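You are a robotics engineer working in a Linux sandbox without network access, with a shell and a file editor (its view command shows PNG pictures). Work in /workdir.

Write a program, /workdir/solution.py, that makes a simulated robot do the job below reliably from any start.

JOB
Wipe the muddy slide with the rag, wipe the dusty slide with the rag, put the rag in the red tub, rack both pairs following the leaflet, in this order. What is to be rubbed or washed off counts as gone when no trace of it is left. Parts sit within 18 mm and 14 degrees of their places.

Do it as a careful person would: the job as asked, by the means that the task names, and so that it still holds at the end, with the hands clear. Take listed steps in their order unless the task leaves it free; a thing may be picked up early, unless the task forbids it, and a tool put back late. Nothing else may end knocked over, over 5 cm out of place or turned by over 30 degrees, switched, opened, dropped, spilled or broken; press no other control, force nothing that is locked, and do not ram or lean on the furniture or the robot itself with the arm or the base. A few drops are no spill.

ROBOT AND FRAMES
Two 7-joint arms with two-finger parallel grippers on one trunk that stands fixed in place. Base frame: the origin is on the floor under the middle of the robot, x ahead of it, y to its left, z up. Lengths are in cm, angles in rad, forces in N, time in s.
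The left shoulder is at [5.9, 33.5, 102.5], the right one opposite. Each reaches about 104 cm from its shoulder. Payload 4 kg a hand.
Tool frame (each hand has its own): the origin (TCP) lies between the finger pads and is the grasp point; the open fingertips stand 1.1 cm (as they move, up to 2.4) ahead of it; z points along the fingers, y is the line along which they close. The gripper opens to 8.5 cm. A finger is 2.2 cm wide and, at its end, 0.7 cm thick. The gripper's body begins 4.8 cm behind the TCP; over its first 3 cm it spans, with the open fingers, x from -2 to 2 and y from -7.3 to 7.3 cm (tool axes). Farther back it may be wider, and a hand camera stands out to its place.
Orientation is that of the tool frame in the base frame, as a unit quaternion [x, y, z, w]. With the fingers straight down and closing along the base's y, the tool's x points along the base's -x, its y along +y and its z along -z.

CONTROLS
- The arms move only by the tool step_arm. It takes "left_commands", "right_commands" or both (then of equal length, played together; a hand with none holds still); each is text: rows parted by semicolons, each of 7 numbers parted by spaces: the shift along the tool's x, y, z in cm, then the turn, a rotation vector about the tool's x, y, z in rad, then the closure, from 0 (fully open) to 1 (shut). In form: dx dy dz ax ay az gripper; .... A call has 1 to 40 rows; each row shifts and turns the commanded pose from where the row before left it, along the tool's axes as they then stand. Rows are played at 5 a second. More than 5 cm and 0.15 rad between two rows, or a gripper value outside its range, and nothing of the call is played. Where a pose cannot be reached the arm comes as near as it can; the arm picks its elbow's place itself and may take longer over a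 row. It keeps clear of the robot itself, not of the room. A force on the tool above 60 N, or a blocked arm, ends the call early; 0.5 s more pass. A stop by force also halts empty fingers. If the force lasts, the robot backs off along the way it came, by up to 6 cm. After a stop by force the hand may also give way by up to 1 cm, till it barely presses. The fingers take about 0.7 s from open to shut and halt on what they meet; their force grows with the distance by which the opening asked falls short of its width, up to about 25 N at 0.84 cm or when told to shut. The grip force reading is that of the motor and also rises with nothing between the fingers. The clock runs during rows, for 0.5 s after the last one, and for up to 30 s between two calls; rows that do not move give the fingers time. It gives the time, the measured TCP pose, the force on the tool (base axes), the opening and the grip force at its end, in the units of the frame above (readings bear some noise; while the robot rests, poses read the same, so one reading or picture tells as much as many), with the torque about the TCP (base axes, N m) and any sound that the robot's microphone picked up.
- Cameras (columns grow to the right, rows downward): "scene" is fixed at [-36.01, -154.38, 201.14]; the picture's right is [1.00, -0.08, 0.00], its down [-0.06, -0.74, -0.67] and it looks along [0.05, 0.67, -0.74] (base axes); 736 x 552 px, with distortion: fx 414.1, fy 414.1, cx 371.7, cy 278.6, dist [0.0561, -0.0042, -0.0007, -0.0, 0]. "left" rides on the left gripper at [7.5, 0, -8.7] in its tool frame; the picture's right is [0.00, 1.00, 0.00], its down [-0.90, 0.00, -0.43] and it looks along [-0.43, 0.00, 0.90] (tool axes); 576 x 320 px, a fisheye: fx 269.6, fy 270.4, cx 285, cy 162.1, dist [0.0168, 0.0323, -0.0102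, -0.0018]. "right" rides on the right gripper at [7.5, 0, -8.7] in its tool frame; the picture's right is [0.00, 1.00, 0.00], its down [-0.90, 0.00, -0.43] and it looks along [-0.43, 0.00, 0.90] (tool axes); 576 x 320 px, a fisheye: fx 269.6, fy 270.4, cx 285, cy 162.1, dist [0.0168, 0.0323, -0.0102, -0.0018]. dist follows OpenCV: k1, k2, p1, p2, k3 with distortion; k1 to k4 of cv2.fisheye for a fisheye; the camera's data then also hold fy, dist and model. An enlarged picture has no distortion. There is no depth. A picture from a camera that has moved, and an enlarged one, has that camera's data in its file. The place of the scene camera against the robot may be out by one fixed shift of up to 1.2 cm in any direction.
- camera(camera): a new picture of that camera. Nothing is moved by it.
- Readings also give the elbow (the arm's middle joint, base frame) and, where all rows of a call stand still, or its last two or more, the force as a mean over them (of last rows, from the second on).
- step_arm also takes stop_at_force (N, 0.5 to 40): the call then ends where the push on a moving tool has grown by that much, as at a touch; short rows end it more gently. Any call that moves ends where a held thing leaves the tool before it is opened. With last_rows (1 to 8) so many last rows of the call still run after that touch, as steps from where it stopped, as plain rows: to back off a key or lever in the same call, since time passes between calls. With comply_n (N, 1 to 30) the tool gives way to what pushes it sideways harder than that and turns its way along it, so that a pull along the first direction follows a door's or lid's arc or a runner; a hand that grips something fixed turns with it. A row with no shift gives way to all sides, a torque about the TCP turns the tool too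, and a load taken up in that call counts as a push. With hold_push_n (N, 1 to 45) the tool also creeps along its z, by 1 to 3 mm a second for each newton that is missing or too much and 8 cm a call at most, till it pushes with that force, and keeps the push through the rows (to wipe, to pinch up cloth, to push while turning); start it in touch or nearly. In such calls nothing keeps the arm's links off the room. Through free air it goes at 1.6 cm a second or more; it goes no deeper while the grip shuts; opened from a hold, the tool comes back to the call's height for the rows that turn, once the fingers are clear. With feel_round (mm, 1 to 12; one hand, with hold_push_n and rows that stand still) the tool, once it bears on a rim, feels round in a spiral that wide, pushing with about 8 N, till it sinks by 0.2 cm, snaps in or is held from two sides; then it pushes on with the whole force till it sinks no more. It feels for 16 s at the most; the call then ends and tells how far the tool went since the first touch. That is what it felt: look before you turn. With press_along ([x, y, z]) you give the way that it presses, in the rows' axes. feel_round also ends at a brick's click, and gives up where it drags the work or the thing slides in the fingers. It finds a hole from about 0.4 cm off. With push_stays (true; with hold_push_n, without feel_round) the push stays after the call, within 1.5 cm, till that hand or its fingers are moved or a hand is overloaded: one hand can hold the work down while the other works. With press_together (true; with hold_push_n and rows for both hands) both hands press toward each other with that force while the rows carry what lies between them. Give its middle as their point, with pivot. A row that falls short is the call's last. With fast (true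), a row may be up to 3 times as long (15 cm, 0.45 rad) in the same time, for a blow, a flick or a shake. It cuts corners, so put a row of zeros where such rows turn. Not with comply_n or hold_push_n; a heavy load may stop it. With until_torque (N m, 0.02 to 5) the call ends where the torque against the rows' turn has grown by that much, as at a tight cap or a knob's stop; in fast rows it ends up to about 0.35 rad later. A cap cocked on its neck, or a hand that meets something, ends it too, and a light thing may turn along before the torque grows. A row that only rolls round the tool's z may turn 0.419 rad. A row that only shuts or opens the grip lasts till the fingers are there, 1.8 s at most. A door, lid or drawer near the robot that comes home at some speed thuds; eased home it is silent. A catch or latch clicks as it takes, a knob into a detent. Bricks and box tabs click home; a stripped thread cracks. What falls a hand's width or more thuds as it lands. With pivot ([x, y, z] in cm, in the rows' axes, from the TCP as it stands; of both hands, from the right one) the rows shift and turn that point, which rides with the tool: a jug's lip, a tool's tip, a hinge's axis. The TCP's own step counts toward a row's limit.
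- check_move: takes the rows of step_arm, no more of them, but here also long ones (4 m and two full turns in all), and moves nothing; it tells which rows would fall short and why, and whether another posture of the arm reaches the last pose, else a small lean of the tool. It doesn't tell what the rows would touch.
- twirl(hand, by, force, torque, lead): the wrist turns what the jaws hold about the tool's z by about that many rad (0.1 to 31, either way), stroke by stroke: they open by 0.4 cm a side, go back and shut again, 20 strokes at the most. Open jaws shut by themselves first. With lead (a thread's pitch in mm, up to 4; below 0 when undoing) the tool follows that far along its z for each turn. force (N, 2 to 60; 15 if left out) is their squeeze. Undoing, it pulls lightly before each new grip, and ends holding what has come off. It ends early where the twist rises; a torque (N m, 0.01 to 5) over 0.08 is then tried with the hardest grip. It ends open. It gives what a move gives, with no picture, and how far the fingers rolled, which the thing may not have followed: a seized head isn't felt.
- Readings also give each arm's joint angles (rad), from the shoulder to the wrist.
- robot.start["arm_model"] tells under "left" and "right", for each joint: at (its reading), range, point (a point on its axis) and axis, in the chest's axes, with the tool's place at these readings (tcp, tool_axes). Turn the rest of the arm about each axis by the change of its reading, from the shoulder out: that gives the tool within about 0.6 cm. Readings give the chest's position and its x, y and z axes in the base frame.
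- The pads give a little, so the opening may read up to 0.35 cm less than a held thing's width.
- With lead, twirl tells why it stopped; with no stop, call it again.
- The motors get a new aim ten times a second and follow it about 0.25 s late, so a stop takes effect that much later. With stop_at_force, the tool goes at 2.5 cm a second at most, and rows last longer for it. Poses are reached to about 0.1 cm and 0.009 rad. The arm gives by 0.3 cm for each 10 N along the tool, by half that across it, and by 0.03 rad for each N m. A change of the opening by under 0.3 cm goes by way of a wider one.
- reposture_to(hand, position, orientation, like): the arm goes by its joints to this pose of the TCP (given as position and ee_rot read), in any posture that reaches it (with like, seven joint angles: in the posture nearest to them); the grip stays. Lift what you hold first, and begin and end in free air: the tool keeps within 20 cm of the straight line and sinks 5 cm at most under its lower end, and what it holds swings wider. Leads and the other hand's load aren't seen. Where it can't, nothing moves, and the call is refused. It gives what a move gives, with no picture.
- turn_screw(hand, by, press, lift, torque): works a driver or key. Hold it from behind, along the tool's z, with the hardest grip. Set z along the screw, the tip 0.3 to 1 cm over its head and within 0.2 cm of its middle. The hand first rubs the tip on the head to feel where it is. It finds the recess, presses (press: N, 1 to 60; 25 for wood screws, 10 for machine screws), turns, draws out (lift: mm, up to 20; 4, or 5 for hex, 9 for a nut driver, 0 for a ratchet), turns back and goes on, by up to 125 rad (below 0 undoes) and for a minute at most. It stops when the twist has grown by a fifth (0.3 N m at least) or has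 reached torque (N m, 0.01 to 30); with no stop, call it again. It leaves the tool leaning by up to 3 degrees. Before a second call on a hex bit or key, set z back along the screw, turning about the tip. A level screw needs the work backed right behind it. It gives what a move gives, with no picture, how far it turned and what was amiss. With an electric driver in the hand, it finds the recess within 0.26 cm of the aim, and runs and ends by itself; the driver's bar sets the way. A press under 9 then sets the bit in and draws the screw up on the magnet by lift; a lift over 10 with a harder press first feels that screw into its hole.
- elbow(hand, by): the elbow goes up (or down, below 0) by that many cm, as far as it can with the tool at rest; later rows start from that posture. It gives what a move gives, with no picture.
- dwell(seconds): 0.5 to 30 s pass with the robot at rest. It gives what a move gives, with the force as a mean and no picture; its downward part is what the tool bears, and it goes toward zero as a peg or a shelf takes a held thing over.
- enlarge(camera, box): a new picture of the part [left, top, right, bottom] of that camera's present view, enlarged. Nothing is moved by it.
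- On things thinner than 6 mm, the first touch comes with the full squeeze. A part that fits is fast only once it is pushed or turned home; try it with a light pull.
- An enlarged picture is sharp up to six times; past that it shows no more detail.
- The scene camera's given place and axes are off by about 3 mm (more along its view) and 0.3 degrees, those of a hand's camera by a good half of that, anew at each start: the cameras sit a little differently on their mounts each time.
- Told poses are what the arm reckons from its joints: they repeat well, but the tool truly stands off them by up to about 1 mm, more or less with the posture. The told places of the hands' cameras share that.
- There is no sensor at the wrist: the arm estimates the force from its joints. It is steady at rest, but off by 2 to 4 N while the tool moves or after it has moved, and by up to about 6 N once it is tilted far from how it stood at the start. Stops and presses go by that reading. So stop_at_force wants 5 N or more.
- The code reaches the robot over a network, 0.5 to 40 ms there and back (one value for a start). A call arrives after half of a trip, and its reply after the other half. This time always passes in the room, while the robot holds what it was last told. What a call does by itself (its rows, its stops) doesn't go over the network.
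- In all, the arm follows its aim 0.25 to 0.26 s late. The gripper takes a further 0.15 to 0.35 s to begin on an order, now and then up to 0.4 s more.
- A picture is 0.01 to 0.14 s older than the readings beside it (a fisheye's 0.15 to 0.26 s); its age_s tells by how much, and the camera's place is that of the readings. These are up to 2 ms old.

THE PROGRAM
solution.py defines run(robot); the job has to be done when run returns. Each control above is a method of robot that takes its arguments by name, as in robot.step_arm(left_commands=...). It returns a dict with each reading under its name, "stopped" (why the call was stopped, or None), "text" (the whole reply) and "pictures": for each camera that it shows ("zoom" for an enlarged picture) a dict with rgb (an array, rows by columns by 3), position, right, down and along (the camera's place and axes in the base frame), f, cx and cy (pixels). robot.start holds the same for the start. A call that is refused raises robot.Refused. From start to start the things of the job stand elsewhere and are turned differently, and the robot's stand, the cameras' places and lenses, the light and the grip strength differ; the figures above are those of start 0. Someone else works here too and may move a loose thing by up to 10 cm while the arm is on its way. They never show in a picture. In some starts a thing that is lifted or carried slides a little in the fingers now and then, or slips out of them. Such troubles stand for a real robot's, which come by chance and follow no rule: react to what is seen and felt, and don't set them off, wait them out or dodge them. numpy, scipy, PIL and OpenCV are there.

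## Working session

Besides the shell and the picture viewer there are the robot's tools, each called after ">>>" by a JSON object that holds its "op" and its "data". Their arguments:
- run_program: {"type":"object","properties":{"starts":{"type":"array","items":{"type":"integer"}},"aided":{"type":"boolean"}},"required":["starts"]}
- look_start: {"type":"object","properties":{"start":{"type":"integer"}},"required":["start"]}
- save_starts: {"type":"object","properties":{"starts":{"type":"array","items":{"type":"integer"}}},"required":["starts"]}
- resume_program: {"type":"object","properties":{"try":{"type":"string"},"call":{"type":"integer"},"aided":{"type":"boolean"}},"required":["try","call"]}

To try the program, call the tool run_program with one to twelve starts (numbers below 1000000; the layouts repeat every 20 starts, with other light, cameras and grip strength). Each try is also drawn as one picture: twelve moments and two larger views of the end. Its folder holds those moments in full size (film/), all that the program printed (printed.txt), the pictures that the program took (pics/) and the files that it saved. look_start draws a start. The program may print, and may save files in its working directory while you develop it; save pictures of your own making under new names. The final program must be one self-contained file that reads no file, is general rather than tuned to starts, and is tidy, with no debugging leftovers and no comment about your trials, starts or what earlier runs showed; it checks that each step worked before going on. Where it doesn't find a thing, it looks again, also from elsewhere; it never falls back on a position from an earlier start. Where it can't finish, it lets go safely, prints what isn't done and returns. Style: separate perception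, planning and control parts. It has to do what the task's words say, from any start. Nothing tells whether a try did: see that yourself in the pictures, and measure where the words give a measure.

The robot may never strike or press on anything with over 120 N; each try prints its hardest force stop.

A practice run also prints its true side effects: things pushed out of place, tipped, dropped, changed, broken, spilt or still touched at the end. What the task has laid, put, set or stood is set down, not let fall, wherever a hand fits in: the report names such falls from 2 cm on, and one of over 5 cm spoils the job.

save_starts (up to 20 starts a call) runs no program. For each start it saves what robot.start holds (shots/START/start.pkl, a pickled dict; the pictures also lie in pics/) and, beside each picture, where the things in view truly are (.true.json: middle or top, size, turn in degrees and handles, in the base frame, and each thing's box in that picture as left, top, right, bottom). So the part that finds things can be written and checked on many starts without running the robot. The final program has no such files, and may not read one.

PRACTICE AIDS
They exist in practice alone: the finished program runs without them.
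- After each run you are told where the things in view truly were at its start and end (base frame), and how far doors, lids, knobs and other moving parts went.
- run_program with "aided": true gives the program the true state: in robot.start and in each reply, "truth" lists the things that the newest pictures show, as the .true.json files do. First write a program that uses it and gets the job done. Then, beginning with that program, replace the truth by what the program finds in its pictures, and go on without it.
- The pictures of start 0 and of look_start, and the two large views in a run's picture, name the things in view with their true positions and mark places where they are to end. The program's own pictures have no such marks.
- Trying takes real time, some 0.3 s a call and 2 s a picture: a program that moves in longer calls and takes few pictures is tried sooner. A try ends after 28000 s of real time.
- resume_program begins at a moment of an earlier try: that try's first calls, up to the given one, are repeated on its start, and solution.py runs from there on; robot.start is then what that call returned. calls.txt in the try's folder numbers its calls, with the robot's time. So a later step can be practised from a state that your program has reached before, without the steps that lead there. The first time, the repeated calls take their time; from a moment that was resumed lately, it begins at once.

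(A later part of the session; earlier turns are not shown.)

```bash
cd /workdir/dev; cat c_planning.py d_control.py
```

```text
# ---------------------------------------------------------------------------------------------
# Planning: what the arms can reach
# ---------------------------------------------------------------------------------------------

def tool_axes(spin, tilt=0.0):
    """Fingers down, the camera's side toward `spin` and the fingers leaning that way by `tilt`."""
    return turn(spin * UP) @ turn([0.0, -tilt, 0.0]) @ np.diag([1.0, -1.0, -1.0])


class Arm:
    """One arm's reach, reckoned with its elbow up."""

    UPPER_ARM, FOREARM, HAND = 42.1, 31.4, 31.0

    def __init__(self, name, shoulder):
        self.name, self.shoulder = name, shoulder
        self.side = np.sign(shoulder[1])

    def bearing(self, point):
        return np.arctan2(*(point - self.shoulder)[1::-1])

    def wrist(self, tool):
        return tool.p - self.HAND * tool.R[:, 2]

    def posture(self, tool):
        """The wrist's distance from the shoulder, its bend and its roll from the middle of its range."""
        wrist = self.wrist(tool) - self.shoulder
        span, across = np.linalg.norm(wrist), unit(np.cross(UP, wrist))
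        cosine = (span ** 2 + self.FOREARM ** 2 - self.UPPER_ARM ** 2) / (2 * span * self.FOREARM)
        forearm = turn(np.arccos(np.clip(cosine, -1, 1)) * across) @ wrist / span
        hinge = np.cross(forearm, tool.R[:, 2])
        bend = np.arctan2(hinge @ across, forearm @ tool.R[:, 2])
        return span, bend, np.arctan2(hinge @ tool.R[:, 0], -hinge @ tool.R[:, 1])

    def strain(self, *tools):
        """0 where all the poses are easy, and 1 or more where one is out of reach."""
        span, bend, roll = np.array([self.posture(tool) for tool in tools]).T
        return np.max([(span - 65) / 7, (38 - span) / 8, (bend - 1.7) / 0.25, (0.6 - bend) / 0.35,
                       (np.abs(roll) - 2.45) / 0.45], initial=0.0)

    def _attitude(self, tool):
        """The tool's lean from straight down, and its spin counted the way that the wrist can roll."""
        lean = unit(np.cross(-UP, tool.R[:, 2])) * np.arccos(np.clip(-tool.R[2, 2], -1, 1))
        spin = Pose(tool.p, turn(-lean) @ tool.R).yaw
        rolled = self.bearing(self.wrist(tool)) + self.posture(tool)[2]
        return np.r_[tool.p, lean, rolled + wrap(spin - rolled)]

    def path(self, start, goal, stride):
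        """Tool poses on the straight way to a goal, each a row's length from the one before."""
        begin, end = self._attitude(start), self._attitude(goal)
        if separation(start, goal)[1] < 0.4:
            end[6] = begin[6] + wrap(end[6] - begin[6])
        change = end - begin
        rows = max(np.linalg.norm(change[:3]) / stride, (np.linalg.norm(change[3:6]) + abs(change[6])) / 0.135, 1)
        return [Pose(state[:3], turn(state[3:6]) @ tool_axes(state[6]))
                for state in np.linspace(begin, end, int(np.ceil(rows)) + 1)[1:]]

    def rest(self, y=None):
        """A pose to wait in, high over the table."""
        return Pose([50.0, self.side * 45.0 if y is None else y, TABLE_TOP + 27], tool_axes(0.0, 0.25))

    def viewpoints(self, target, distance, spins=(0.0,)):
        """Tool poses from which the camera sees a place past the fingers, with their costs."""
        found = []
        for spin, tilt, aside in itertools.product((*spins, self.bearing(target)), np.radians([12, 2, 22, 32, 42]),
                                                   np.radians([0, -15, 15, -30, 30])):
            axes = tool_axes(spin, tilt)
            sight = axes @ CAMERA_MOUNT.R @ turn([0.235, 0, 0]) @ [np.sin(aside), 0, np.cos(aside)]
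            tool = Pose(target - distance * sight - axes @ CAMERA_MOUNT.p, axes)
            strain = self.strain(tool)
            if strain < 0.9 and tool.p[2] >= TABLE_TOP + 14:
                found.append((4 * np.arccos(min(-sight[2], 1.0)) + strain + 0.5 * (spin not in spins), tool))
        return found


class Obstacles:
    """The room that the things take up, each taken as solid down to the table."""

    CELL, CORNER, SIZE = 0.2, np.array([20.0, -70.0]), (450, 750)
    LEVELS = TABLE_TOP + np.arange(1.0, 15.1, 0.5)

    def __init__(self, sightings, stand):
        heights = self.heights = np.full(self.SIZE, TABLE_TOP)
        for sighting in (*sightings, stand):
            surface = sighting.pose.apply(sighting.shape.surface)
            np.maximum.at(heights, self._cells(surface), surface[:, 2])
        self.to_stand = stand.pose.inverse()
        self.gaps = self.CELL * np.stack([
            cv2.distanceTransform((heights < level - 0.25).astype(np.uint8), cv2.DIST_L2, 5)
            for level in self.LEVELS], -1)

    def _cells(self, points):
        cells = np.rint((points[:, :2] - self.CORNER) / self.CELL).astype(int)
        return tuple(np.clip(cells, 0, np.array(self.SIZE) - 1).T)

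    def tops(self, points):
        return self.heights[self._cells(points)]

    def clearance(self, points):
        """The least distance from these points to a thing, or to the leaflet behind the stand."""
        to_things = np.hypot(self.gaps[self._cells(points)], np.maximum(points[:, 2:] - self.LEVELS, 0)).min()
        return min(to_things, 12.5 - self.to_stand.apply(points)[:, 0].max())

    def hand_clearance(self, tool, opening):
        return self.clearance(tool.apply(hand_outline(round(opening, 1))))


# ---------------------------------------------------------------------------------------------
# Planning: moving a shoe
# ---------------------------------------------------------------------------------------------

HOVER = 7.5
RELEASE_GAP = 0.9


@dataclass(eq=False)
class Transfer:
    arm: Arm
    goal: Pose      # of the shoe
    hold: Pose      # the tool in the shoe's frame
    width: float    # of the shoe between the fingers
    opening: float  # of the fingers as they come down
    cost: float


def is_on_stand(pose):
    return pose.p[2] > TABLE_TOP + DECK_HEIGHT / 2


def holds(shape):
    """Ways to hold a shoe: the tool in its frame, the width there and a cost."""
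    for grip, spin, tilt in itertools.product(shape.grips, (0.0, np.pi), np.radians(range(-35, 40, 5))):
        axes = tool_axes(grip.spin + spin, tilt)
        tips = 0.8 * axes[:, 2] * [1, 1, 0] + 1.1 * abs(np.sin(tilt)) * UP
        tool = Pose(grip.tips, turn([grip.roll, 0, 0])) @ Pose(tips - axes[:, 2] * fingertip_lead(grip.width), axes)
        yield tool, grip.width, grip.cost + 0.2 * (spin > 0)


def plan_transfer(arms, shoe, goal, others, stand):
    """The best way to take a shoe to a goal in one grip, or None."""
    obstacles, options = Obstacles(others, stand), []
    if obstacles.clearance(goal.raised(1.5).apply(underside(shoe.shape))) < 0.1:
        return None
    for hold, width, cost in holds(shoe.shape):
        hold = hold @ Pose([0.0, 0.0, -1.3 * abs((shoe.pose @ hold).R[2, 1])])
        pick, place = shoe.pose @ hold, goal @ hold
        above = [pick.at_height(TABLE_TOP + 15.0), place.raised(HOVER)]
        strains = [(arm.strain(pick, place, *above), arm) for arm in arms]
        if pick.R[2, 2] > -0.7 or min(strain for strain, _ in strains) >= 1:
            continue
        room, opening = max((min(obstacles.hand_clearance(pick, width + gap), gap / 2, 0.9), width + gap)
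                            for gap in (0.6, 1.0, 1.4, 1.8, 2.2))
        room_there = min(obstacles.hand_clearance(place.raised(0.4), width + RELEASE_GAP), 0.7)
        if min(room, room_there) > 0.1:
            cost += 2.5 * (2 + pick.R[2, 2] + place.R[2, 2]) - 2 * room - 2 * room_there
            options += [Transfer(arm, goal, hold, width, opening, cost + 2 * strain ** 2)
                        for strain, arm in strains if strain < 1]
    return min(options, key=lambda option: option.cost, default=None)


def approach(tool, distance):
    """The pose from which the fingers come down on a place without moving along the line on which they close."""
    return tool.shifted(distance * unit(UP - tool.R[:, 1] * tool.R[2, 1]))


def way_out(shoe, stand):
    """The shift that draws a shoe out from under the stand's deck."""
    points = (stand.pose.inverse() @ shoe.pose).apply(shoe.shape.surface)
    low = points[(points[:, 2] < DECK_HEIGHT) & (np.abs(points[:, 1]) < DECK_HALF[1])]
    return -max(low[:, 0].max(initial=-np.inf) + DECK_HALF[0] + 0.7, 0.0) * stand.pose.R[:, 0]


def tipping_poses(shoe):
    """Poses on a level face, a hand's roll from how a tumbled shoe lies, from which it tips toward its sole."""
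    roll, poses = np.arctan2(shoe.pose.R[2, 1], shoe.pose.R[2, 2]), []
    for left in (2.05, -2.05) if abs(roll) > 2.4 else (0.68 * np.sign(roll),):
        tipped = Pose(np.zeros(3), turn([left, 0.0, 0.0]))
        poses.append(tipped.raised(-tipped.apply(bulk(shoe.shape))[:, 2].min()))
    return poses


def plan_stopover(arms, shoe, others, stand, serves):
    """The transfer to a free place on the table that `serves` the further work, or rights the shoe; or None."""
    obstacles = Obstacles(others, stand)
    spots = [stand.pose.apply([x, y, 0.0]) for x in (-22.0, -24.5) for y in np.arange(-30.0, 31.0, 3.0)]
    spots.sort(key=lambda spot: np.linalg.norm(spot - shoe.pose.p))
    tips, room = (tipping_poses(shoe), 4.5) if shoe.is_tumbled else ([Pose(np.zeros(3))], 1.8)
    for turned, spot, tip in itertools.product((0.0, 0.4, -0.4, np.pi), spots, tips):
        pose = upright(*spot, stand.pose.yaw + turned)
        if obstacles.clearance(pose.apply(underside(shoe.shape))) > room and (shoe.is_tumbled or serves(pose)):
            transfer = plan_transfer(arms, shoe, pose @ tip, others, stand)
            if transfer:
                return transfer
    return None


def plan_carry(arm, shape, hold, start, end, obstacles):
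    """Tool poses that take a held shoe from over `start` to over `end`, low and mostly over free, even ground."""
    shoe, hand = hold.inverse().apply(bulk(shape)[::3]), hand_outline(6.0)

    @lru_cache(maxsize=None)
    def leg(here, there):
        for lift in np.arange(3.0, 18.1, 1.0):
            ends = [tool.raised(TABLE_TOP + lift - tool.apply(shoe)[:, 2].min()) for tool in (here, there)]
            way = [ends[0], *arm.path(*ends, 2.0)]
            if all(obstacles.clearance(np.vstack([tool.apply(shoe) - 2.1 * UP, tool.apply(hand)])) > 0.7
                   and tool.apply(shoe)[:, 2].min() > TABLE_TOP + 2.5 for tool in way):
                uneven = sum(np.ptp(obstacles.tops(tool.apply(shoe))) > 0.5 for tool in way[1:])
                return uneven + 0.03 * lift * len(way) + 100 * (arm.strain(*way) >= 1), ends
        return 200, ends

    front = end @ hold.inverse() @ Pose([-16.5, 0.0, 0.0]) @ hold
    turned_early, turned_late = Pose(start.p, end.R), Pose(front.p, start.R)
    routes = [[leg(*pair) for pair in zip([start, *stops], [*stops, end])]
              for stops in ([], [front], [turned_early], [turned_early, front], [turned_late, front])]
    return [tool for _, ends in min(routes, key=lambda legs: sum(cost for cost, _ in legs)) for tool in ends]


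# ---------------------------------------------------------------------------------------------
# Planning: working with the rag
# ---------------------------------------------------------------------------------------------

def plan_touch(arm, points, obstacles, spins=None, opening=0.3):
    """The best tool pose for the shut fingers to touch the first of these points and reach the others.

    Gives the pose and its cost, or None and infinity.
    """
    best = None, np.inf
    spins = spins or (0.0, *(arm.bearing(points[0]) + np.radians([0, -30, 30])))
    for spin, tilt in itertools.product(spins, np.radians(range(0, 45, 4))):
        axes = tool_axes(spin, tilt)
        tools = [Pose(point - axes @ [-1.1 * ramp(tilt, 0.0, 0.2), 0, fingertip_lead(0.0)], axes) for point in points]
        strain, lifted = arm.strain(*tools, tools[0].raised(10.0)), arm.strain(tools[0].raised(RAG_HANG + 5))
        room = min(1.5, *(obstacles.hand_clearance(tool.raised(1.5), opening) for tool in tools))
        cost = tilt + 5 * tilt ** 2 + strain ** 2 + ramp(lifted, 0.6, 1.1) - room + 0.3 * (spin != spins[0])
        if strain < 1 and room > 0.5 and cost < best[1]:
            best = tools[0], cost
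    return best


@dataclass(eq=False)
class Pinch:
    tool: Pose
    opening: float
    level: bool     # whether the rag lies on a level face here, which the fingers may press on
    cost: float


def plan_pinch(arm, rag, obstacles):
    """Where and how to pinch up the rag with nothing else between the fingers, or None."""
    options = []
    spins = (0.0, arm.bearing(rag.middle), -arm.side * np.pi / 2)
    for point, spin, opening in itertools.product(rag.core[:600:5], spins, (5.9, 3.0)):
        swept = lattice([-1.3, 0.0, 1.3], np.linspace(-1, 1, 15) * (opening / 2 + 1.0), 0.0)
        tops = obstacles.tops(upright(*point, spin).apply(swept))
        level = np.ptp(tops) < 0.3
        cost = 0.4 * np.linalg.norm(point - rag.middle) + 0.3 * abs(spin) - 0.2 * opening - 1.5 * level
        options.append((cost, np.r_[point[:2], tops.max() + 0.3 * (not level)], spin, opening, level))
    pinches = []
    for cost, point, spin, opening, level in sorted(options, key=lambda option: option[0])[:30]:
        tool, effort = plan_touch(arm, [point], obstacles, (spin,), opening)
        if tool:
            pinches.append(Pinch(tool, opening, level, cost + effort))
    return min(pinches, key=lambda pinch: pinch.cost, default=None)


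def within_reach(arm, tool):
    """The pose with its fingers leaning away from the shoulder as far as it takes to reach it."""
    across = np.cross(heading(arm.bearing(tool.p)), UP)
    leaning = [Pose(tool.p, turn(lean * across) @ tool.R) for lean in np.arange(0.0, 0.6, 0.04)]
    return next((pose for pose in leaning if arm.strain(pose) < 1), tool)


def wiping_strokes(centre):
    """A closed run of points in a slide's frame that scrubs to and fro over a stain."""
    lanes = [(x, y, 0.0) for y in (0.0, 0.6, 0.0, -0.6) for x in (-0.9, -1.8, -0.8, 0.2, 1.2, 0.0)]
    return np.r_[np.clip(centre[0], -4.6, -3.6), 0.0, FOOTBED_HEIGHT] + np.array([(0.0, 0.0, 0.0), *lanes])


# ---------------------------------------------------------------------------------------------
# Control
# ---------------------------------------------------------------------------------------------

class Setback(Exception):
    """A step went wrong; it may be tried again."""


class Hand:
    """Moves one arm, works its fingers and takes pictures with its camera."""

    TOUCH = 7.0
    EMPTY = 0.07

    def __init__(self, body, name):
        start = body.reading
        self.body, self.name = body, name
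        shoulder = start["chest position"] + np.array(start["arm_model"][name]["point"][1]) @ start["chest axes"]
        self.arm = Arm(name, shoulder)
        self.lens = body.robot.camera(camera=name)["pictures"][name]
        self.mount = self.pose.inverse() @ camera_pose(self.lens)
        self.cast = colour_cast(self.lens)
        self.closure = 0.0
        self.load = None

    @property
    def pose(self):
        reading = self.body.reading
        return Pose(reading[f"{self.name}_position"], Rotation.from_quat(reading[f"{self.name}_ee_rot"]).as_matrix())

    @property
    def opening(self):
        return float(np.clip(self.body.reading[f"{self.name}_width"], 0.0, FULL_OPENING))

    @property
    def safe_height(self):
        """The lowest height of the TCP at which the hand and its load pass over everything."""
        return TABLE_TOP + (RAG_HANG + 7.0 if self.load == "rag" else 15.0)

    def follow(self, poses, **options):
        """Play poses as rows; tells why the robot stopped early, or None."""
        for first in range(0, len(poses), 40):
            part = poses[first:first + 40]
            steps = (before.inverse() @ after for before, after in zip([self.pose, *part], part))
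            rows = (np.r_[step.p, Rotation.from_matrix(step.R).as_rotvec(), self.closure] for step in steps)
            text = "; ".join(" ".join(f"{value:.4f}" for value in row) for row in rows)
            reply = self.body.reading = self.body.robot.step_arm(**{f"{self.name}_commands": text}, **options)
            if self.load and (self.opening < self.EMPTY or "left the tool" in (reply["stopped"] or "")):
                lost, self.load = self.load, None
                self.set_fingers(0.0)
                self.load = lost if self.opening >= self.EMPTY else None    # they may have caught it again
                raise Setback(f"the {lost} slipped out of the {self.name} hand")
            if reply["stopped"]:
                return reply["stopped"]
            if "out of reach" in reply["text"]:
                return "out of reach"
        return None

    def move(self, *goals, stride=4.0):
        """Go through free air by straight ways."""
        if self.load:
            stride = min(stride, 3.0)
        poses = [pose for start, goal in zip([self.pose, *goals], goals) for pose in self.arm.path(start, goal, stride)]
        why = self.follow(poses + poses[-1:])
        distance, angle = separation(self.pose, goals[-1])
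        if distance > 1.0 or angle > 0.08:
            raise Setback(f"the {self.name} hand did not get where it should ({why})")

    def travel(self, goal):
        """Go to a pose over the top of everything, with the other hand out of the way."""
        self.body.make_way(self, goal)
        over = [within_reach(self.arm, pose.at_height(self.safe_height)) for pose in (self.pose, goal)
                if pose.p[2] < self.safe_height - 0.5]
        self.move(*over, goal)

    def rise(self):
        if self.pose.p[2] < self.safe_height - 0.5:
            clear = approach(self.pose, np.clip(self.safe_height - self.pose.p[2], 2.5, 6.5))
            self.move(approach(self.pose, 0.7), approach(self.pose, 2.0), clear,
                      within_reach(self.arm, clear.at_height(max(self.safe_height, clear.p[2]))))

    def draw_back(self, distance):
        """Pull the fingers out along their own length."""
        self.move(self.pose @ Pose([0.0, 0.0, -distance]), stride=1.5)

    def lower(self, goal, beyond=0.0):
        """Come down to a pose and slowly `beyond` it, stopping at a touch; gives the height left above the pose."""
        poses = self.arm.path(self.pose, approach(goal, 0.5), 0.5)
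        poses += self.arm.path(poses[-1], approach(goal, -beyond), 0.2)
        self.follow(poses, stop_at_force=self.TOUCH)
        return self.pose.p[2] - goal.p[2]

    def set_fingers(self, opening, **options):
        self.closure = float(np.clip(1 - opening / FULL_OPENING, 0.0, 1.0))
        self.follow([self.pose] * 4, **options)

    def release(self, opening):
        self.load = None
        self.set_fingers(opening)

    def pressing(self, force):
        """The options that keep the tool pressed down on what is under it."""
        return {"hold_push_n": force, "press_along": [float(value) for value in -UP @ self.pose.R]}

    def rub(self, shifts, force):
        return self.follow([self.pose.shifted(shift) for shift in shifts], **self.pressing(force))

    def look(self, points=None):
        """A new view: all that the camera sees, or enlarged to some points. None if these are out of sight."""
        if points is None:
            picture = self.body.robot.camera(camera=self.name)["pictures"][self.name]
        else:
            pixels = to_pixels(self.lens, self.pose @ self.mount, points)
            size = self.lens["rgb"].shape[1::-1]
            low, high = np.clip([pixels.min(0) - 12, pixels.max(0) + 12], 0, size).astype(int)
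            if (high - low).min() < 20:
                return None
            picture = self.body.robot.enlarge(camera=self.name, box=np.r_[low, high].tolist())["pictures"]["zoom"]
        return View(picture, self.cast, self.opening)


class Body:
    """The robot with its two hands, which keep to their own sides of each other."""

    SPACING = 27.0

    def __init__(self, robot):
        self.robot, self.reading = robot, robot.start
        self.hands = {name: Hand(self, name) for name in ("left", "right")}
        self.arms = [hand.arm for hand in self.hands.values()]

    def other(self, hand):
        return next(each for each in self.hands.values() if each is not hand)

    def unfold(self):
        """Bring both arms to rest with the elbows up and the wrists in the middle of their range."""
        for hand in self.hands.values():
            for lift in (6.0, 12.0, 0.0):
                goal = hand.arm.rest().raised(lift)
                try:
                    self.reading = self.robot.reposture_to(
                        hand=hand.name, position=goal.p.tolist(), like=[0, 0.3, 0, 1.6, 0, 1.1, 0],
                        orientation=Rotation.from_matrix(goal.R).as_quat().tolist())
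                    break
                except self.robot.Refused:
                    continue
            hand.move(goal)

    def make_way(self, hand, goal):
        """Move the other hand aside if it is too near to where this one is going."""
        other = self.other(hand)
        side = other.arm.side
        line = max(side * goal.p[1], side * hand.arm.wrist(goal)[1]) + self.SPACING
        if min(side * other.pose.p[1], side * other.arm.wrist(other.pose)[1]) < line:
            other.rise()
            other.move(within_reach(other.arm, other.arm.rest(side * max(line + 3.0, side * other.pose.p[1]))))
```

```bash
cd /workdir/dev; cat e_task.py
```

```text
# ---------------------------------------------------------------------------------------------
# The job: keeping track of the things
# ---------------------------------------------------------------------------------------------

class Scout:
    """Moves a free hand's camera over the table and remembers where each thing was last seen."""

    NEAR, MIDDLE, FAR = 29.0, 38.0, 48.0
    OUTLOOKS = np.c_[[(62, 5), (50, 25), (50, -15), (75, 20), (75, -20), (55, 48), (55, -40)], np.full(7, TABLE_TOP)]
    GOOD_MATCH = {"slide": 0.64, "clog": 0.62, "stand": 0.5, "tub": 0.45}

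    def __init__(self, body):
        self.body = body
        self.known = {}
        self.fallen = None  # the shoe that may have tumbled
        self.rag = None
        self.eye = body.hands["left"]

    @property
    def stand(self):
        return self.known[STAND]

    def others(self, shape=None):
        return [sighting for each, sighting in self.known.items() if each not in (shape, STAND)]

    def support(self, points):
        """The height of what a shoe would stand on at these points."""
        if STAND not in self.known:
            return np.full(len(points), TABLE_TOP)
        on_deck = (np.abs(self.stand.pose.inverse().apply(points)[:, :2]) < DECK_HALF).all(1)
        return TABLE_TOP + DECK_HEIGHT * on_deck

    def vantages(self, target, distance, hand=None, spin=0.0, count=3):
        """Bring a camera over a place, again and again from elsewhere; yields its hand each time."""
        hands = [hand] if hand else [each for each in self.body.hands.values() if not each.load]
        options = sorted(((cost + 0.7 * (each is not self.eye), each, tool) for each in hands
                          for cost, tool in each.arm.viewpoints(target, distance, (spin,))), key=lambda o: o[0])
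        used = []
        for _, each, tool in options:
            if len(used) < count and all(np.linalg.norm(tool.apply(CAMERA_MOUNT.p) - place) > 6 for place in used):
                used.append(tool.apply(CAMERA_MOUNT.p))
                each.closure = 0.0
                each.travel(tool)
                self.eye = each
                yield each

    def shoes_near(self, place, distance):
        """The shoes within a distance of a place, the nearest first."""
        gaps = {each: np.linalg.norm(each.pose.p - place) for each in self.others() if each.shape.foot}
        return sorted((each for each in gaps if gaps[each] < distance), key=gaps.get)

    def examine(self, hand, shape, guess):
        """Look closely at a guessed pose and note the thing of this kind that is there, if any."""
        view = hand.look(guess.apply(np.vstack([shape.surface[::9], shape.aspect(guess.R).halo])))
        if view is None:
            return None
        sighting = identify(view.behind(self.others()) if shape is STAND else view, shape, guess)
        if sighting.score < self.GOOD_MATCH[shape.kind] or sighting.seen < (0.4 if shape.foot else 0.15):
            return None
        if shape.kind == "slide" and not sighting.is_tumbled and not has_white_sole(view, sighting):
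            return None
        rivals = [each for each in self.shoes_near(sighting.pose.p, 3.0) if each.shape is not sighting.shape]
        for rival in rivals if shape.foot else ():
            if align(view, rival.shape, rival.pose).score > sighting.score:
                return None
            del self.known[rival.shape]
        self.known[sighting.shape] = sighting
        return sighting

    def guesses(self, view, shape, centre, radius):
        """Likely poses of a thing about a place; for a shoe that fell, tumbled ones too."""
        support = self.support if shape.foot else lambda points: TABLE_TOP
        yield from likely_poses(view, shape, centre, radius, support)[:4]
        for look in shape.tumbled if shape is self.fallen else ():
            yield from likely_poses(view, look, centre, radius, support)[:2]

    def scan(self, hand, shapes, centre, radius):
        """Seek things about a place from where a hand stands; gives those that were found."""
        view, found = hand.look(), set()
        for kind in dict.fromkeys(shape.kind for shape in shapes):
            wanted = [shape for shape in shapes if shape.kind == kind]
            for guess in self.guesses(view, wanted[0], centre, radius):
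                sighting = self.examine(hand, wanted[0], guess)
                if sighting:
                    found = (found | {sighting.shape}) & set(self.known)
                if found.issuperset(wanted):
                    break
        return found

    def survey(self, shapes):
        """Search the table from one outlook after the other."""
        found, missing = set(), shapes
        for outlook in self.OUTLOOKS:
            for hand in self.vantages(outlook, self.FAR, count=1):
                found |= self.scan(hand, missing, outlook, 40.0)
                missing = [shape for shape in shapes if shape not in found or shape not in self.known]
                if not missing:
                    return
        raise Setback("could not find the " + ", the ".join(shape.name for shape in missing))

    def glimpse(self, hand, last):
        """Seek a thing where it was last seen and round about, from where a hand stands."""
        sighting = self.examine(hand, last.shape, last.pose)
        if (sighting and sighting.shape is last.shape) or last.shape in self.scan(hand, [last.shape], last.pose.p, 16):
            return self.known[last.shape]
        return None

    def locate(self, shape, hand=None, spin=0.0):
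        """See anew, from straight above, where a thing is; if it has moved, the shoes beside it too."""
        before = self.known.get(shape)
        for _ in range(4):
            if shape not in self.known:
                self.survey([shape])
            last = self.known[shape]
            eyes = self.vantages(last.pose.p + 3 * UP, self.NEAR if shape.foot else self.MIDDLE, hand, spin, 2)
            sighting = next(filter(None, (self.glimpse(eye, last) for eye in eyes)), None)
            if sighting is None:
                self.survey([shape])
            elif separation(sighting.pose, last.pose)[0] < 4:
                if before is None or separation(sighting.pose, before.pose)[0] > 1.2:
                    for neighbour in self.shoes_near(sighting.pose.p, 20.0):
                        if neighbour is not sighting:
                            self.glimpse(self.eye, neighbour)
                return sighting
        raise Setback(f"could not get a good look at the {shape.name}")

    @staticmethod
    def has_stayed(hand, sighting):
        """A last glance from where a hand stands: False if the thing is plainly not where it was."""
        far = np.linalg.norm(hand.pose.p - sighting.pose.p) > 20
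        view = hand.look(sighting.pose.apply(sighting.shape.surface[::9]) if far else None)
        if view is None:
            return True
        again = align(view, sighting.shape, sighting.pose)
        distance, angle = separation(again.pose, sighting.pose)
        return again.seen < 0.3 or (again.match > 0.4 and distance < 0.9 and angle < 0.12)

    def stand_shift(self, view):
        """By how much a close view puts the stand off from where it was last seen."""
        last = self.stand
        again = align(view.behind(self.others()), STAND, last.pose, within=0.7)
        if again.match < 0.45 or again.seen < 0.05:
            return Pose(np.zeros(3))
        return again.pose @ last.pose.inverse()

    def locate_rag(self, hand=None):
        """See anew, from straight above, where the rag is."""
        outlooks = iter(self.OUTLOOKS)
        for _ in range(len(self.OUTLOOKS) + 3):
            last = self.rag
            target = last.middle if last else next(outlooks, self.OUTLOOKS[0]) + 1.5 * UP
            self.rag = None
            for eye in self.vantages(target, self.MIDDLE if last else self.FAR, hand if last else None, count=1):
                self.rag = find_rag(eye.look(), target, 25.0 if last else 50.0)
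            if last and self.rag and np.linalg.norm(self.rag.middle - target) < 5:
                return self.rag
        raise Setback("could not find the rag")


# ---------------------------------------------------------------------------------------------
# The job: its steps
# ---------------------------------------------------------------------------------------------

class Job:
    ATTEMPTS = 12
    CLEAN = 0.075
    WIPING_FORCE = 6.0

    def __init__(self, robot):
        self.body = Body(robot)
        self.scout = Scout(self.body)
        self.dirty = {}
        self.racked = None  # the shoes seen in their places; None till the stand has been looked at again

    def steps(self):
        """What is to be done, in order; each action tells whether its result has been seen."""
        steps = [("find the things", self.get_ready),
                 ("wipe the muddy slide", partial(self.wipe, "muddy")),
                 ("wipe the dusty slide", partial(self.wipe, "dusty")),
                 ("put the rag in the red tub", self.put_rag_away)]
        steps += [(f"rack the {foot} {kind}", partial(self.rack, step + 1))
                  for step, (kind, foot) in enumerate(LEAFLET)]
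        return steps + [("check the result", self.review)]

    def carry_out(self):
        steps = self.steps()
        while steps and self.persist(*steps[0]):
            steps.pop(0)
        self.withdraw()
        print("Not done: " + "; ".join(name for name, _ in steps) if steps else "The job is done.")

    def persist(self, name, action):
        for _ in range(self.ATTEMPTS):
            try:
                self.recover()
                if action():
                    return True
            except (Setback, self.body.robot.Refused) as trouble:
                print(f"While trying to {name}: {trouble}")
        return False

    def recover(self):
        """Set down a shoe that is still held and get the hands up from the table."""
        for hand in self.body.hands.values():
            if hand.load == "shoe":
                self.let_go(hand)
            hand.rise()

    def let_go(self, hand):
        """Lower what a hand holds till it is borne, and open the fingers."""
        if hand.load == "rag" or hand.opening > 1.0:
            hand.lower(hand.pose.at_height(TABLE_TOP + 2.5), beyond=0.5)
        hand.release(hand.opening + 1.5)

    def withdraw(self):
        for hand in self.body.hands.values():
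            try:
                if hand.load:
                    self.let_go(hand)
                hand.rise()
                hand.travel(hand.arm.rest())
            except (Setback, self.body.robot.Refused) as trouble:
                print(f"While withdrawing: {trouble}")

    def get_ready(self):
        scout = self.scout
        self.body.unfold()
        scout.survey([STAND, TUB, *SHOES.values()])
        scout.rag = find_rag(scout.eye.look(), scout.stand.pose.p + 1.5 * UP, 60.0)
        slides = [SHOES["slide", "right"], SHOES["slide", "left"]]
        dusty, muddy = sorted(slides, key=lambda shape: self.inspect(shape)[1].strength)
        self.dirty = {"muddy": muddy, "dusty": dusty}
        return True

    # The rag

    def inspect(self, shape):
        """A slide and its stain, seen from above."""
        slide = self.scout.locate(shape)
        heel = slide.pose.apply(lattice([-9.5, 1.0], [-4, 4], FOOTBED_HEIGHT))
        for eye in itertools.chain([self.scout.eye], self.scout.vantages(heel.mean(0), Scout.MIDDLE)):
            view = eye.look(heel)
            stain = view and find_stain(view, slide)
            if stain and stain.seen > 0.85:
                return slide, stain
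        raise Setback("could not see the slide's footbed")

    def plan_wipe(self, arm, slide, strokes):
        ends = strokes[[0, np.argmin(strokes[:, 0]), np.argmax(strokes[:, 0])]]
        obstacles = Obstacles([slide, *self.scout.others(slide.shape)], self.scout.stand)
        return plan_touch(arm, slide.pose.apply(ends), obstacles)

    def plan_drop(self, arm):
        floor = self.scout.known[TUB].pose.p + 1.6 * UP
        return plan_touch(arm, [floor], Obstacles(self.scout.others(), self.scout.stand))

    def rag_hand(self):
        """The hand that holds the rag; the rag is picked up if no hand does."""
        for hand in self.body.hands.values():
            if hand.load == "rag":
                if self.holds_rag(hand):
                    return hand
                hand.release(FULL_OPENING)
        return self.pick_rag()

    @staticmethod
    def holds_rag(hand):
        return rag_share_below(hand.look(), hand.pose) > 0.2

    def choose_rag_hand(self):
        """The hand that can do the rest of the rag's work most easily."""
        scout = self.scout
        rag, obstacles = scout.rag or scout.locate_rag(), Obstacles(scout.others(), scout.stand)
        slides = [scout.known[shape] for shape in self.dirty.values() if shape in scout.known]

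        def effort(hand):
            pinch = plan_pinch(hand.arm, rag, obstacles)
            costs = [self.plan_wipe(hand.arm, slide, wiping_strokes(np.zeros(3)))[1] for slide in slides]
            return 2 * pinch.cost + np.minimum([*costs, self.plan_drop(hand.arm)[1]], 9).sum() if pinch else np.inf

        return min(self.body.hands.values(), key=effort)

    def pick_rag(self):
        scout, hand = self.scout, self.choose_rag_hand()
        rag = scout.locate_rag(hand)
        pinch = plan_pinch(hand.arm, rag, Obstacles(scout.others(), scout.stand))
        if pinch is None:
            raise Setback("the rag is out of reach")
        hand.closure = 1 - pinch.opening / FULL_OPENING
        hand.travel(pinch.tool.raised(8.0))
        again = find_rag(hand.look(), rag.middle, 20.0)
        if again is None or np.linalg.norm(again.middle - rag.middle) > 3.5:
            raise Setback("the rag has moved")
        if hand.lower(pinch.tool, beyond=1.2 * pinch.level) > 1.5:
            raise Setback("the fingers met something on their way down")
        hand.set_fingers(0.0, **(hand.pressing(5.0) if pinch.level else {}))
        hand.load = "rag"
        hand.rise()
        if not self.holds_rag(hand):
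            raise Setback("the rag did not come up")
        scout.rag = None
        return hand

    def wipe(self, dirt):
        shape = self.dirty[dirt]
        hand = self.rag_hand()
        slide, stain = self.inspect(shape)
        strokes = wiping_strokes(stain.centre)
        touch, _ = self.plan_wipe(hand.arm, slide, strokes)
        if touch is None or slide.pose.slope > 0.1:
            transfer = self.plan_detour(slide, [self.body.other(hand).arm],
                                        lambda pose: self.plan_wipe(hand.arm, replace(slide, pose=pose), strokes)[0])
            if transfer is None:
                raise Setback("the slide is out of reach")
            self.move_shoe(slide, transfer)
            return False
        hand.travel(within_reach(hand.arm, touch.at_height(hand.safe_height)))
        if not self.scout.has_stayed(self.body.other(hand), slide):
            raise Setback("the slide has moved")
        hand.move(touch.raised(4.5), stride=2.0)
        if not -0.9 < hand.lower(touch, beyond=1.2) < 1.8:
            raise Setback("the rag did not come down on the footbed")
        for _ in range(3):
            why = hand.rub((strokes - strokes[0])[::-1] @ slide.pose.R.T, self.WIPING_FORCE)
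            if why:
                raise Setback(why)
        hand.rise()
        if self.inspect(shape)[1].strength > self.CLEAN:
            raise Setback("there is still dirt on the slide")
        del self.dirty[dirt]
        return True

    def put_rag_away(self):
        hand = self.rag_hand()
        self.scout.locate(TUB)
        drop, _ = self.plan_drop(hand.arm)
        if drop is None:
            raise Setback("the tub is out of reach")
        hand.travel(within_reach(hand.arm, drop.at_height(hand.safe_height)))
        hand.move(drop.raised(4.0), stride=1.2)
        hand.lower(drop)
        hand.release(4.5)
        hand.draw_back(13.0)
        return self.rag_is_in_tub(hand)

    def rag_is_in_tub(self, hand=None):
        tub = self.scout.locate(TUB, hand)
        rag = self.scout.rag = find_rag(self.scout.eye.look(), tub.pose.p + TUB_HEIGHT * UP, 25.0)
        return bool(rag) and (np.abs(tub.pose.inverse().apply(rag.cells)[:, :2]) < TUB_HALF + 0.3).all(1).mean() > 0.98

    # The shoes

    def slot(self, shape):
        return self.scout.stand.pose @ upright(*LEAFLET[shape.kind, shape.foot], DECK_HEIGHT, 0.0)

    def rack(self, count):
        """Move one shoe toward racking the leaflet's first `count`; tells whether all of them are in place."""
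        scout = self.scout
        due = [SHOES[name] for name in LEAFLET][:count]
        for shape in SHOES.values():
            if shape not in scout.known:
                scout.locate(shape)
        if self.racked is None:
            self.check_stand()
        astray = [scout.known[shape] for shape in due if shape not in self.racked and shape in scout.known]
        if astray:
            move = next((move for move in self.moves(astray) if move[1]), None)
            if move is None:
                for shoe in astray:
                    scout.locate(shoe.shape)
                raise Setback(f"found no way to move the {astray[0].shape.name}")
            self.move_shoe(*move)
            self.check_stand()
        return self.racked.issuperset(due)

    def moves(self, shoes):
        """Shoes with a transfer for each, or None: to its place, to a stopover, or out of another one's way."""
        scout, arms = self.scout, self.body.arms

        def plan(shoe, pose):
            goal, others = self.slot(shoe.shape), scout.others(shoe.shape)
            return plan_transfer(arms, replace(shoe, pose=pose), goal, others, scout.stand)

        def is_apart(shoe, pose):
            return np.linalg.norm(pose.p - shoe.pose.p) > 15

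        for shoe in sorted(shoes, key=lambda shoe: (shoe.shape is not scout.fallen, -round(shoe.pose.p[2]))):
            yield shoe, plan(shoe, shoe.pose) or self.plan_detour(shoe, arms, partial(plan, shoe))
        for shoe in shoes:
            for neighbour in scout.shoes_near(shoe.pose.p, 14.0)[1:]:
                yield neighbour, self.plan_detour(neighbour, arms, partial(is_apart, shoe))

    def check_stand(self):
        """Count as racked only the shoes that are seen in their places."""
        scout = self.scout
        scout.locate(STAND)
        self.racked = set()
        for last in [each for each in scout.others() if is_on_stand(each.pose)]:
            shoe = scout.glimpse(scout.eye, last)
            distance, angle = separation(shoe.pose, self.slot(last.shape)) if shoe else (np.inf, np.inf)
            if distance < 1.0 and angle < np.radians(7):
                self.racked.add(last.shape)

    def plan_detour(self, shoe, arms, serves):
        return plan_stopover(arms, shoe, self.scout.others(shoe.shape), self.scout.stand, serves)

    def move_shoe(self, planned, transfer):
        scout, shape, hold, goal = self.scout, planned.shape, transfer.hold, transfer.goal
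        hand = self.body.hands[transfer.arm.name]
        shoe = scout.locate(shape, hand, (planned.pose @ hold).yaw)
        distance, angle = separation(shoe.pose, planned.pose)
        if distance > 1.2 or angle > 0.15:
            raise Setback(f"the {shape.name} has moved")
        lifted = (shoe.pose @ hold).raised(0.3)
        free = lifted.shifted(way_out(shoe, scout.stand))
        short = goal @ Pose([-2.0 * is_on_stand(goal), 0.0, 0.0]) @ hold
        route = plan_carry(hand.arm, shape, hold, free, short, Obstacles(scout.others(shape), scout.stand))
        self.body.make_way(hand, goal @ hold)
        self.grasp(hand, shoe, transfer)
        grasped = hand.look().in_frame(hand.pose @ hold.inverse())
        del scout.known[shape]
        scout.fallen, self.racked = shape, None
        hand.move(lifted, free, free.raised(0.7), free.raised(2.0), *route)
        view = hand.look()
        hold = hold.shifted(-slide_in_fingers(grasped, view.in_frame(hand.pose @ hold.inverse()), shape, hold))
        if is_on_stand(goal):
            goal = scout.stand_shift(view) @ goal
        hand.move((goal @ hold).at_height(hand.pose.p[2]))
        if hand.lower(goal @ hold, beyond=1.0) > 1.3:
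            hand.move(hand.pose.at_height(route[-1].p[2]), *route[::-1])
            raise Setback(f"the {shape.name} met something on its way down")
        hand.release(hand.opening + RELEASE_GAP)
        if not shoe.is_tumbled:
            scout.known[shape], scout.fallen = replace(shoe, pose=goal), None
        hand.rise()

    def grasp(self, hand, shoe, transfer):
        pick = shoe.pose @ transfer.hold
        hand.closure = 1 - transfer.opening / FULL_OPENING
        hand.travel(approach(pick, HOVER))
        if hand.lower(approach(pick, 4.5)) > 0.5 or not self.scout.has_stayed(hand, shoe):
            raise Setback(f"the {shoe.shape.name} has moved")
        if hand.lower(pick) > 0.5:
            raise Setback("the fingers met something on their way down")
        hand.set_fingers(0.0)
        if abs(hand.opening - transfer.width) > 0.7 or hand.opening < hand.EMPTY:
            hand.release(transfer.opening)
            raise Setback(f"the fingers did not close on the {shoe.shape.name} as they should")
        hand.load = "shoe"

    def review(self):
        """See that the rag is still in the tub and the shoes in their places, and mend what is not."""
        if not self.rag_is_in_tub():
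            self.racked = None
            self.put_rag_away()
            return False
        return self.rack(len(LEAFLET))


def run(robot):
    Job(robot).carry_out()
```

```bash
cd /workdir/dev; cat z_debug.py; cat lg.sh; cat off.py; cat t21.py; cat x_drop.py x_drop2.py
```

```text
# ===== development wrapper (not part of the final program) =====
import pickle as _pk, traceback as _tb, time as _tm, sys as _sys, json as _js
_N = {'muddy slide': 'left slide', 'dusty slide': 'right slide', 'left small clog': 'left clog', 'right small clog': 'right clog',
      'rag': 'rag', 'tub': 'tub', 'bamboo sandal stand': 'stand'}
_S = {'n': 0, 'truth': {}, 't': 0, 'meta': {}}
def _log(*a):
    with open('log.txt', 'a') as f: print(*a, file=f)
def _ps(p): return f"({p.p[0]:.2f},{p.p[1]:.2f},{p.p[2]:.2f} y{np.degrees(p.yaw):.1f} s{np.degrees(min(p.slope, np.pi-p.slope)):.0f})"
def _f(x):
    if isinstance(x, Sighting):
        n = f"{x.shape.foot} {x.shape.kind}".strip(); t = _S['truth'].get(n); e = ''
        if t and x.pose.p[2] > 50:
            c = np.array(t.get('centre', t.get('top'))); h = {'slide': 2.8, 'clog': 2.55, 'stand': 5, 'tub': .4}[x.shape.kind]
            e = f" ERR {np.round(x.pose.apply([0, 0, h]) - c, 2)} {np.degrees(wrap(x.pose.yaw - np.radians(t['yaw'] + (0 if x.shape.foot else 90)))):.1f} tilt {t.get('tilt')}"
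        return f"[{n} {_ps(x.pose)} m{x.match:.2f} s{x.seen:.2f} c{x.colour:.2f}{e}]"
    if isinstance(x, Pose): return _ps(x)
    if isinstance(x, Shape): return f"{x.foot} {x.kind}"
    if isinstance(x, Stain): return f"stain {x.strength:.3f} {x.centre.round(1)} seen {x.seen:.2f}"
    if isinstance(x, Cloth): return f"cloth {x.middle.round(1)} area {len(x.cells) * .16:.0f}"
    if isinstance(x, Transfer): return f"transfer {x.arm.name} {_ps(x.hold)} w{x.width:.2f} o{x.opening:.1f} c{x.cost:.2f}"
    if isinstance(x, Pinch): return f'pinch {_ps(x.tool)} o{x.opening} level {x.level} c{x.cost:.2f}'
    if isinstance(x, (Hand, Arm)): return x.name
    if isinstance(x, (tuple, list)): return '(' + ', '.join(_f(y) for y in x[:8]) + ')'
    if isinstance(x, np.ndarray) and x.size < 7: return str(x.round(2))
    if isinstance(x, (float, np.floating)): return f"{x:.2f}"
    if isinstance(x, (str, bool, int, np.bool_)) or x is None: return str(x)
    return '.'
def _wrap(owner, name, args=False):
    g = owner is None; fn = globals().get(name) if g else owner.__dict__.get(name)
    if fn is None: return
    st = isinstance(fn, staticmethod); fn = fn.__func__ if st else fn
    def w(*a, **k):
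        if args: _log(f"  >> {name}", *[_f(x) for x in a])
        t = _tm.process_time(); r = fn(*a, **k)
        if name != 'align' or _sys._getframe(1).f_code.co_name in ('has_stayed', 'stand_shift'):
            _log(f"     {name} -> {_f(r)}  [{_tm.process_time() - t:.1f}s]")
        return r
    if g: globals()[name] = w
    else: setattr(owner, name, staticmethod(w) if st else w)
for _n in 'identify align has_white_sole find_stain find_rag rag_share_below plan_transfer plan_carry plan_pinch likely_poses slide_in_fingers'.split(): _wrap(None, _n)
for _n in 'wipe put_rag_away rack review pick_rag check_stand rag_is_in_tub plan_detour let_go'.split(): _wrap(Job, _n, True)
_wrap(Hand, 'lower'); _wrap(Scout, 'survey', True)
class _Proxy:
    def __init__(s, r): s._r = r; s.start = r.start; s.Refused = r.Refused
    def __getattr__(s, name):
        def call(**k):
            try: r = getattr(s._r, name)(**k)
            except s._r.Refused as e:
                _log('REFUSED', name, e); raise
            _S['n'] += 1; n = _S['n']
            for t in r.get('truth') or []:
                if t['name'] in _N:
                    m = _N[t['name']]; o = _S['truth'].get(m); _S['truth'][m] = t
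                    key = lambda t: np.r_[t.get('centre', t.get('top')), t.get('yaw', 0) / 10, t.get('tilt', 0) / 10]
                    if o is None or np.abs(key(o) - key(t)).max() > 0.15: _log('        TRUTH', m, t.get('centre', t.get('top')), t.get('yaw'), t.get('tilt'), t.get('top_z', ''))
            if 'left_position' in r and name not in ('camera', 'enlarge'):
                _S['last'] = r
                h = k.get('hand') or ('left' if 'left_commands' in k else 'right')
                p = Pose(r[h + '_position'], Rotation.from_quat(r[h + '_ee_rot']).as_matrix())
                fs = [f.name for f in _tb.extract_stack()[:-1] if f.name not in ('w', 'follow', 'call')][-2:]
                _log(n, f"t{r['t']:.0f}", '/'.join(fs), h[0], k.get(h + '_commands', '').count(';') + 1, _ps(p), 'F', r[h + '_force'], 'w', r[h + '_width'], r[h + '_finger_force'],
                     'q', np.round(r[h + '_joint angles'], 1).tolist(), 'ez', r[h + '_elbow'][2], r['stopped'] or '', {a: b for a, b in r.items() if not a.startswith(('left_', 'right_', 'chest')) and 'joints allow' not in a and a not in ('t', 'text', 'stopped', 'pictures', 'truth')} or '')
            elif r.get('pictures'):
                _log(n, name, k)
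                l = _S.get('last', s.start); h = k['camera']
                _S['meta'][n] = dict(cam=h, truth=dict(_S['truth']), pic={a: b for a, b in list(r['pictures'].values())[0].items() if a != 'rgb'}, width=l.get(h + '_width'),
                                     pos=l.get(h + '_position'), rot=l.get(h + '_ee_rot'), why=[f.name for f in _tb.extract_stack()[:-1] if f.name not in ('w', 'call')][-4:])
            return r
        return call
_run = run
def run(robot):
    p = _Proxy(robot)
    try:
        job = Job(p); _S['cast'] = {n: h.cast for n, h in job.body.hands.items()}; _log('cast', _S['cast'])
        if 'DEV' in globals(): DEV(job)
        job.carry_out()
        if STAND in job.scout.known:
            c = robot.start['pictures'].get('scene')
            if c:
                u, v = to_pixels(c, camera_pose(c), job.scout.stand.pose.apply([3, -8, 8])).astype(int)
                p.enlarge(camera='scene', box=[int(u - 62), int(v - 62), int(u + 62), int(v + 62)])
    except Exception:
        _log(_tb.format_exc()); print(_tb.format_exc()[-700:])
    _pk.dump(dict(meta=_S['meta'], cast=_S.get('cast')), open('meta.pkl', 'wb'))
    print('t', _S['last']['t'], 'calls', _S['n'])
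#!/bin/bash
# lg.sh RUN  -> compact log
grep -v "enlarge {\|camera {\|plan_touch\|has_white_sole -> True\|likely_poses" /workdir/runs/$1/log.txt | sed -E 's/ *\{"(left|right) joints allow.*//; s/stopped in row/STOP/; s/the force on the tool changed.*/force/; s/  \[[0-9.]+s\]//; s/ q \[[^]]*\] ez [0-9.]+//; s/^ +/ /; s/ +/ /g' | cut -c1-200
import sys,pickle,glob,json,time
sys.path.insert(0,'/workdir/dev')
from core import *
import core
H={'slide':2.8,'clog':2.55,'stand':5,'tub':.4}
def shape_of(n): return STAND if n=='stand' else TUB if n=='tub' else SHOES[tuple(n.split()[::-1])]
def true_pose(n,t):
    sh=shape_of(n); c=np.array(t.get('centre',t.get('top')),float); c[2]-=H[sh.kind]
    if abs(c[2]-74)<.1: c[2]=74
    return upright(*c,np.radians(t['yaw']+(0 if sh.foot else 90)))
class Pic:
    def __init__(s,run,n,m,cast): s.run,s.n,s.m,s.cast=run,n,m,cast; s.why='/'.join(m['why']); s.truth=m['truth']; s.name=f"{run.split('/')[-1]}:{n}"
    def rgb(s): return np.ascontiguousarray(cv2.imread(s.m['file'])[...,::-1])
    def view(s): return View(dict(s.m['pic'],rgb=s.rgb()),s.cast[s.m['cam']],float(np.clip(s.m['width'],0,8.5)))
    def tool(s): return Pose(s.m['pos'],Rotation.from_quat(s.m['rot']).as_matrix())
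    def pose(s,n): return true_pose(n,s.truth[n])
    def subject(s):
        """the thing nearest the middle of a zoom"""
        p=s.m['pic']
        if 'dist' in p or s.m['cam']=='scene': return None
        d={n:np.linalg.norm(to_pixels(p,camera_pose(p),s.pose(n).p+[0,0,3])-288) for n in s.truth if n!='rag'}
        span=576/p['f']*abs(p['position'][2]-77)
        d={n:v for n,v in d.items() if (n=='stand')==(span>36)}
        return min(d,key=d.get) if d else None
def pics(pat):
    for run in sorted(glob.glob('/workdir/runs/'+pat)):
        try: M=pickle.load(open(run+'/meta.pkl','rb'))
        except FileNotFoundError: continue
        first={}
        for m in M['meta'].values():
            for k,v in m['truth'].items(): first.setdefault(k,v)
        files=sorted([f for f in glob.glob(run+'/pics/*.png') if '/000_' not in f],key=lambda f:int(f.split('/')[-1].split('_')[0]))[-len(M['meta']):]
        for (n,m),f in zip(M['meta'].items(),files):
            m['file']=f
            m['truth']={**first,**m['truth']}; yield Pic(run,n,m,M['cast'])
def get(run,n): return next(p for p in pics(run) if p.n==n)
def dots(im,v,P,col=(255,0,0),r=18):
    for p in v.project(P):
        if np.abs(p).max()<5000: cv2.circle(im,(int(p[0]*16),int(p[1]*16)),r,col,-1,cv2.LINE_AA,4)
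def draw(im,v,shape,pose,col=(255,0,0)): dots(im,v,pose.apply(visible_edges(v,shape,pose)[:,:3]),col)
def show(ims,cols=3,names=None,scale=1):
    Hh=max(i.shape[0] for i in ims); W=max(i.shape[1] for i in ims); out=np.zeros((-(-len(ims)//cols)*Hh,cols*W,3),np.uint8)
    for k,i in enumerate(ims):
        i=np.ascontiguousarray(i)
        if names: cv2.putText(i,names[k],(4,16),0,0.55,(255,255,0),1)
        out[k//cols*Hh:k//cols*Hh+i.shape[0],k%cols*W:k%cols*W+i.shape[1]]=i
    cv2.imwrite('/workdir/pics/v.png',cv2.resize(out,None,fx=scale,fy=scale,interpolation=cv2.INTER_AREA)[...,::-1])
def nudged(pose,c): return Pose(pose.p+c[:3],turn(c[3:])@pose.R)
def support_of(st): return lambda P: TABLE_TOP+DECK_HEIGHT*(np.abs(st.inverse().apply(P)[:,:2])<[9.5,18]).all(1)
def err(s,p):
    n=f'{s.shape.foot} {s.shape.kind}'; t=p.truth[n]; return np.r_[s.pose.apply([0,0,H[s.shape.kind]])-t['centre'],np.degrees(wrap(s.pose.yaw-np.radians(t['yaw']))),np.degrees(s.pose.slope)-t['tilt']]
from off import *
np.set_printoptions(suppress=True,linewidth=200)
ims=[];names=[]
for r in ('012_start1','012_start4'):
    P=[p for p in pics(r) if 'dist' in p.m['pic'] and 330<p.n<375 and p.m['cam']!='scene']
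    P.sort(key=lambda p:np.linalg.norm(np.array(p.m['pic']['position'])-p.truth['left clog']['centre']))
    for p in P[:3]:
        v=p.view(); sh=SHOES['clog','left']; c=np.array(p.truth['left clog']['centre']); im=p.rgb()
        for k,a in enumerate(sh.tumbled):
            t0=time.time(); G=likely_poses(v,a,np.array([62,5,74.]),40,support_of(p.pose('stand'))); S=[identify(v,sh,g) for g in G[:3]]
            print(p.name,k,'%.1fs'%(time.time()-t0),[(round(np.linalg.norm(s.pose.apply([0,0,2.55])-c),1).item(),round(s.match,2).item(),round(s.colour.item(),2)) for s in S])
            if S: draw(im,v,sh,S[0].pose,[(255,0,0),(0,255,0),(0,0,255)][k])
        ims.append(im); names.append(p.name)
show(ims,3,names)

# ---- test hook: let shoes go during the carry
_rng = np.random.default_rng()
_S['drop'] = False
_follow = Hand.follow
def _dropping(self, poses, **o):
    if _S['drop'] and self.load == 'shoe' and not o and len(poses) >= 10:
        _S['drop'] = False
        k = int(_rng.integers(max(4, len(poses) - 13), len(poses) - 2)); w = self.opening
        _follow(self, poses[:max(k - 6, 0)]); part = poses[max(k - 6, 0):k + 4]; j = min(k, 6) - 2
        rows = []
        for i, (a, b) in enumerate(zip([self.pose, *part], part)):
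            s = a.inverse() @ b; rows.append(np.r_[s.p, Rotation.from_matrix(s.R).as_rotvec(), 1.0 if i < j else 1 - (w + 1.2) / 8.5])
        self.body.reading = self.body.robot.step_arm(**{f"{self.name}_commands": "; ".join(" ".join(f"{v:.4f}" for v in r) for r in rows)})
        _log('DROPPED at row', k, 'of', len(poses)); self.load = None; self.closure = 1 - (w + 1.2) / 8.5
        raise Setback('test drop')
    return _follow(self, poses, **o)
Hand.follow = _dropping
def DEV(job):
    sc = job.scout; steps = job.steps()
    def ready(): job.body.unfold(); sc.survey([STAND, TUB, *SHOES.values()]); return True
    def arm(): _S['drop'] = True; return True
    job.steps = lambda: [('find', ready)] + [x for s in steps[4:8] for x in (('arm', arm), s)]
```

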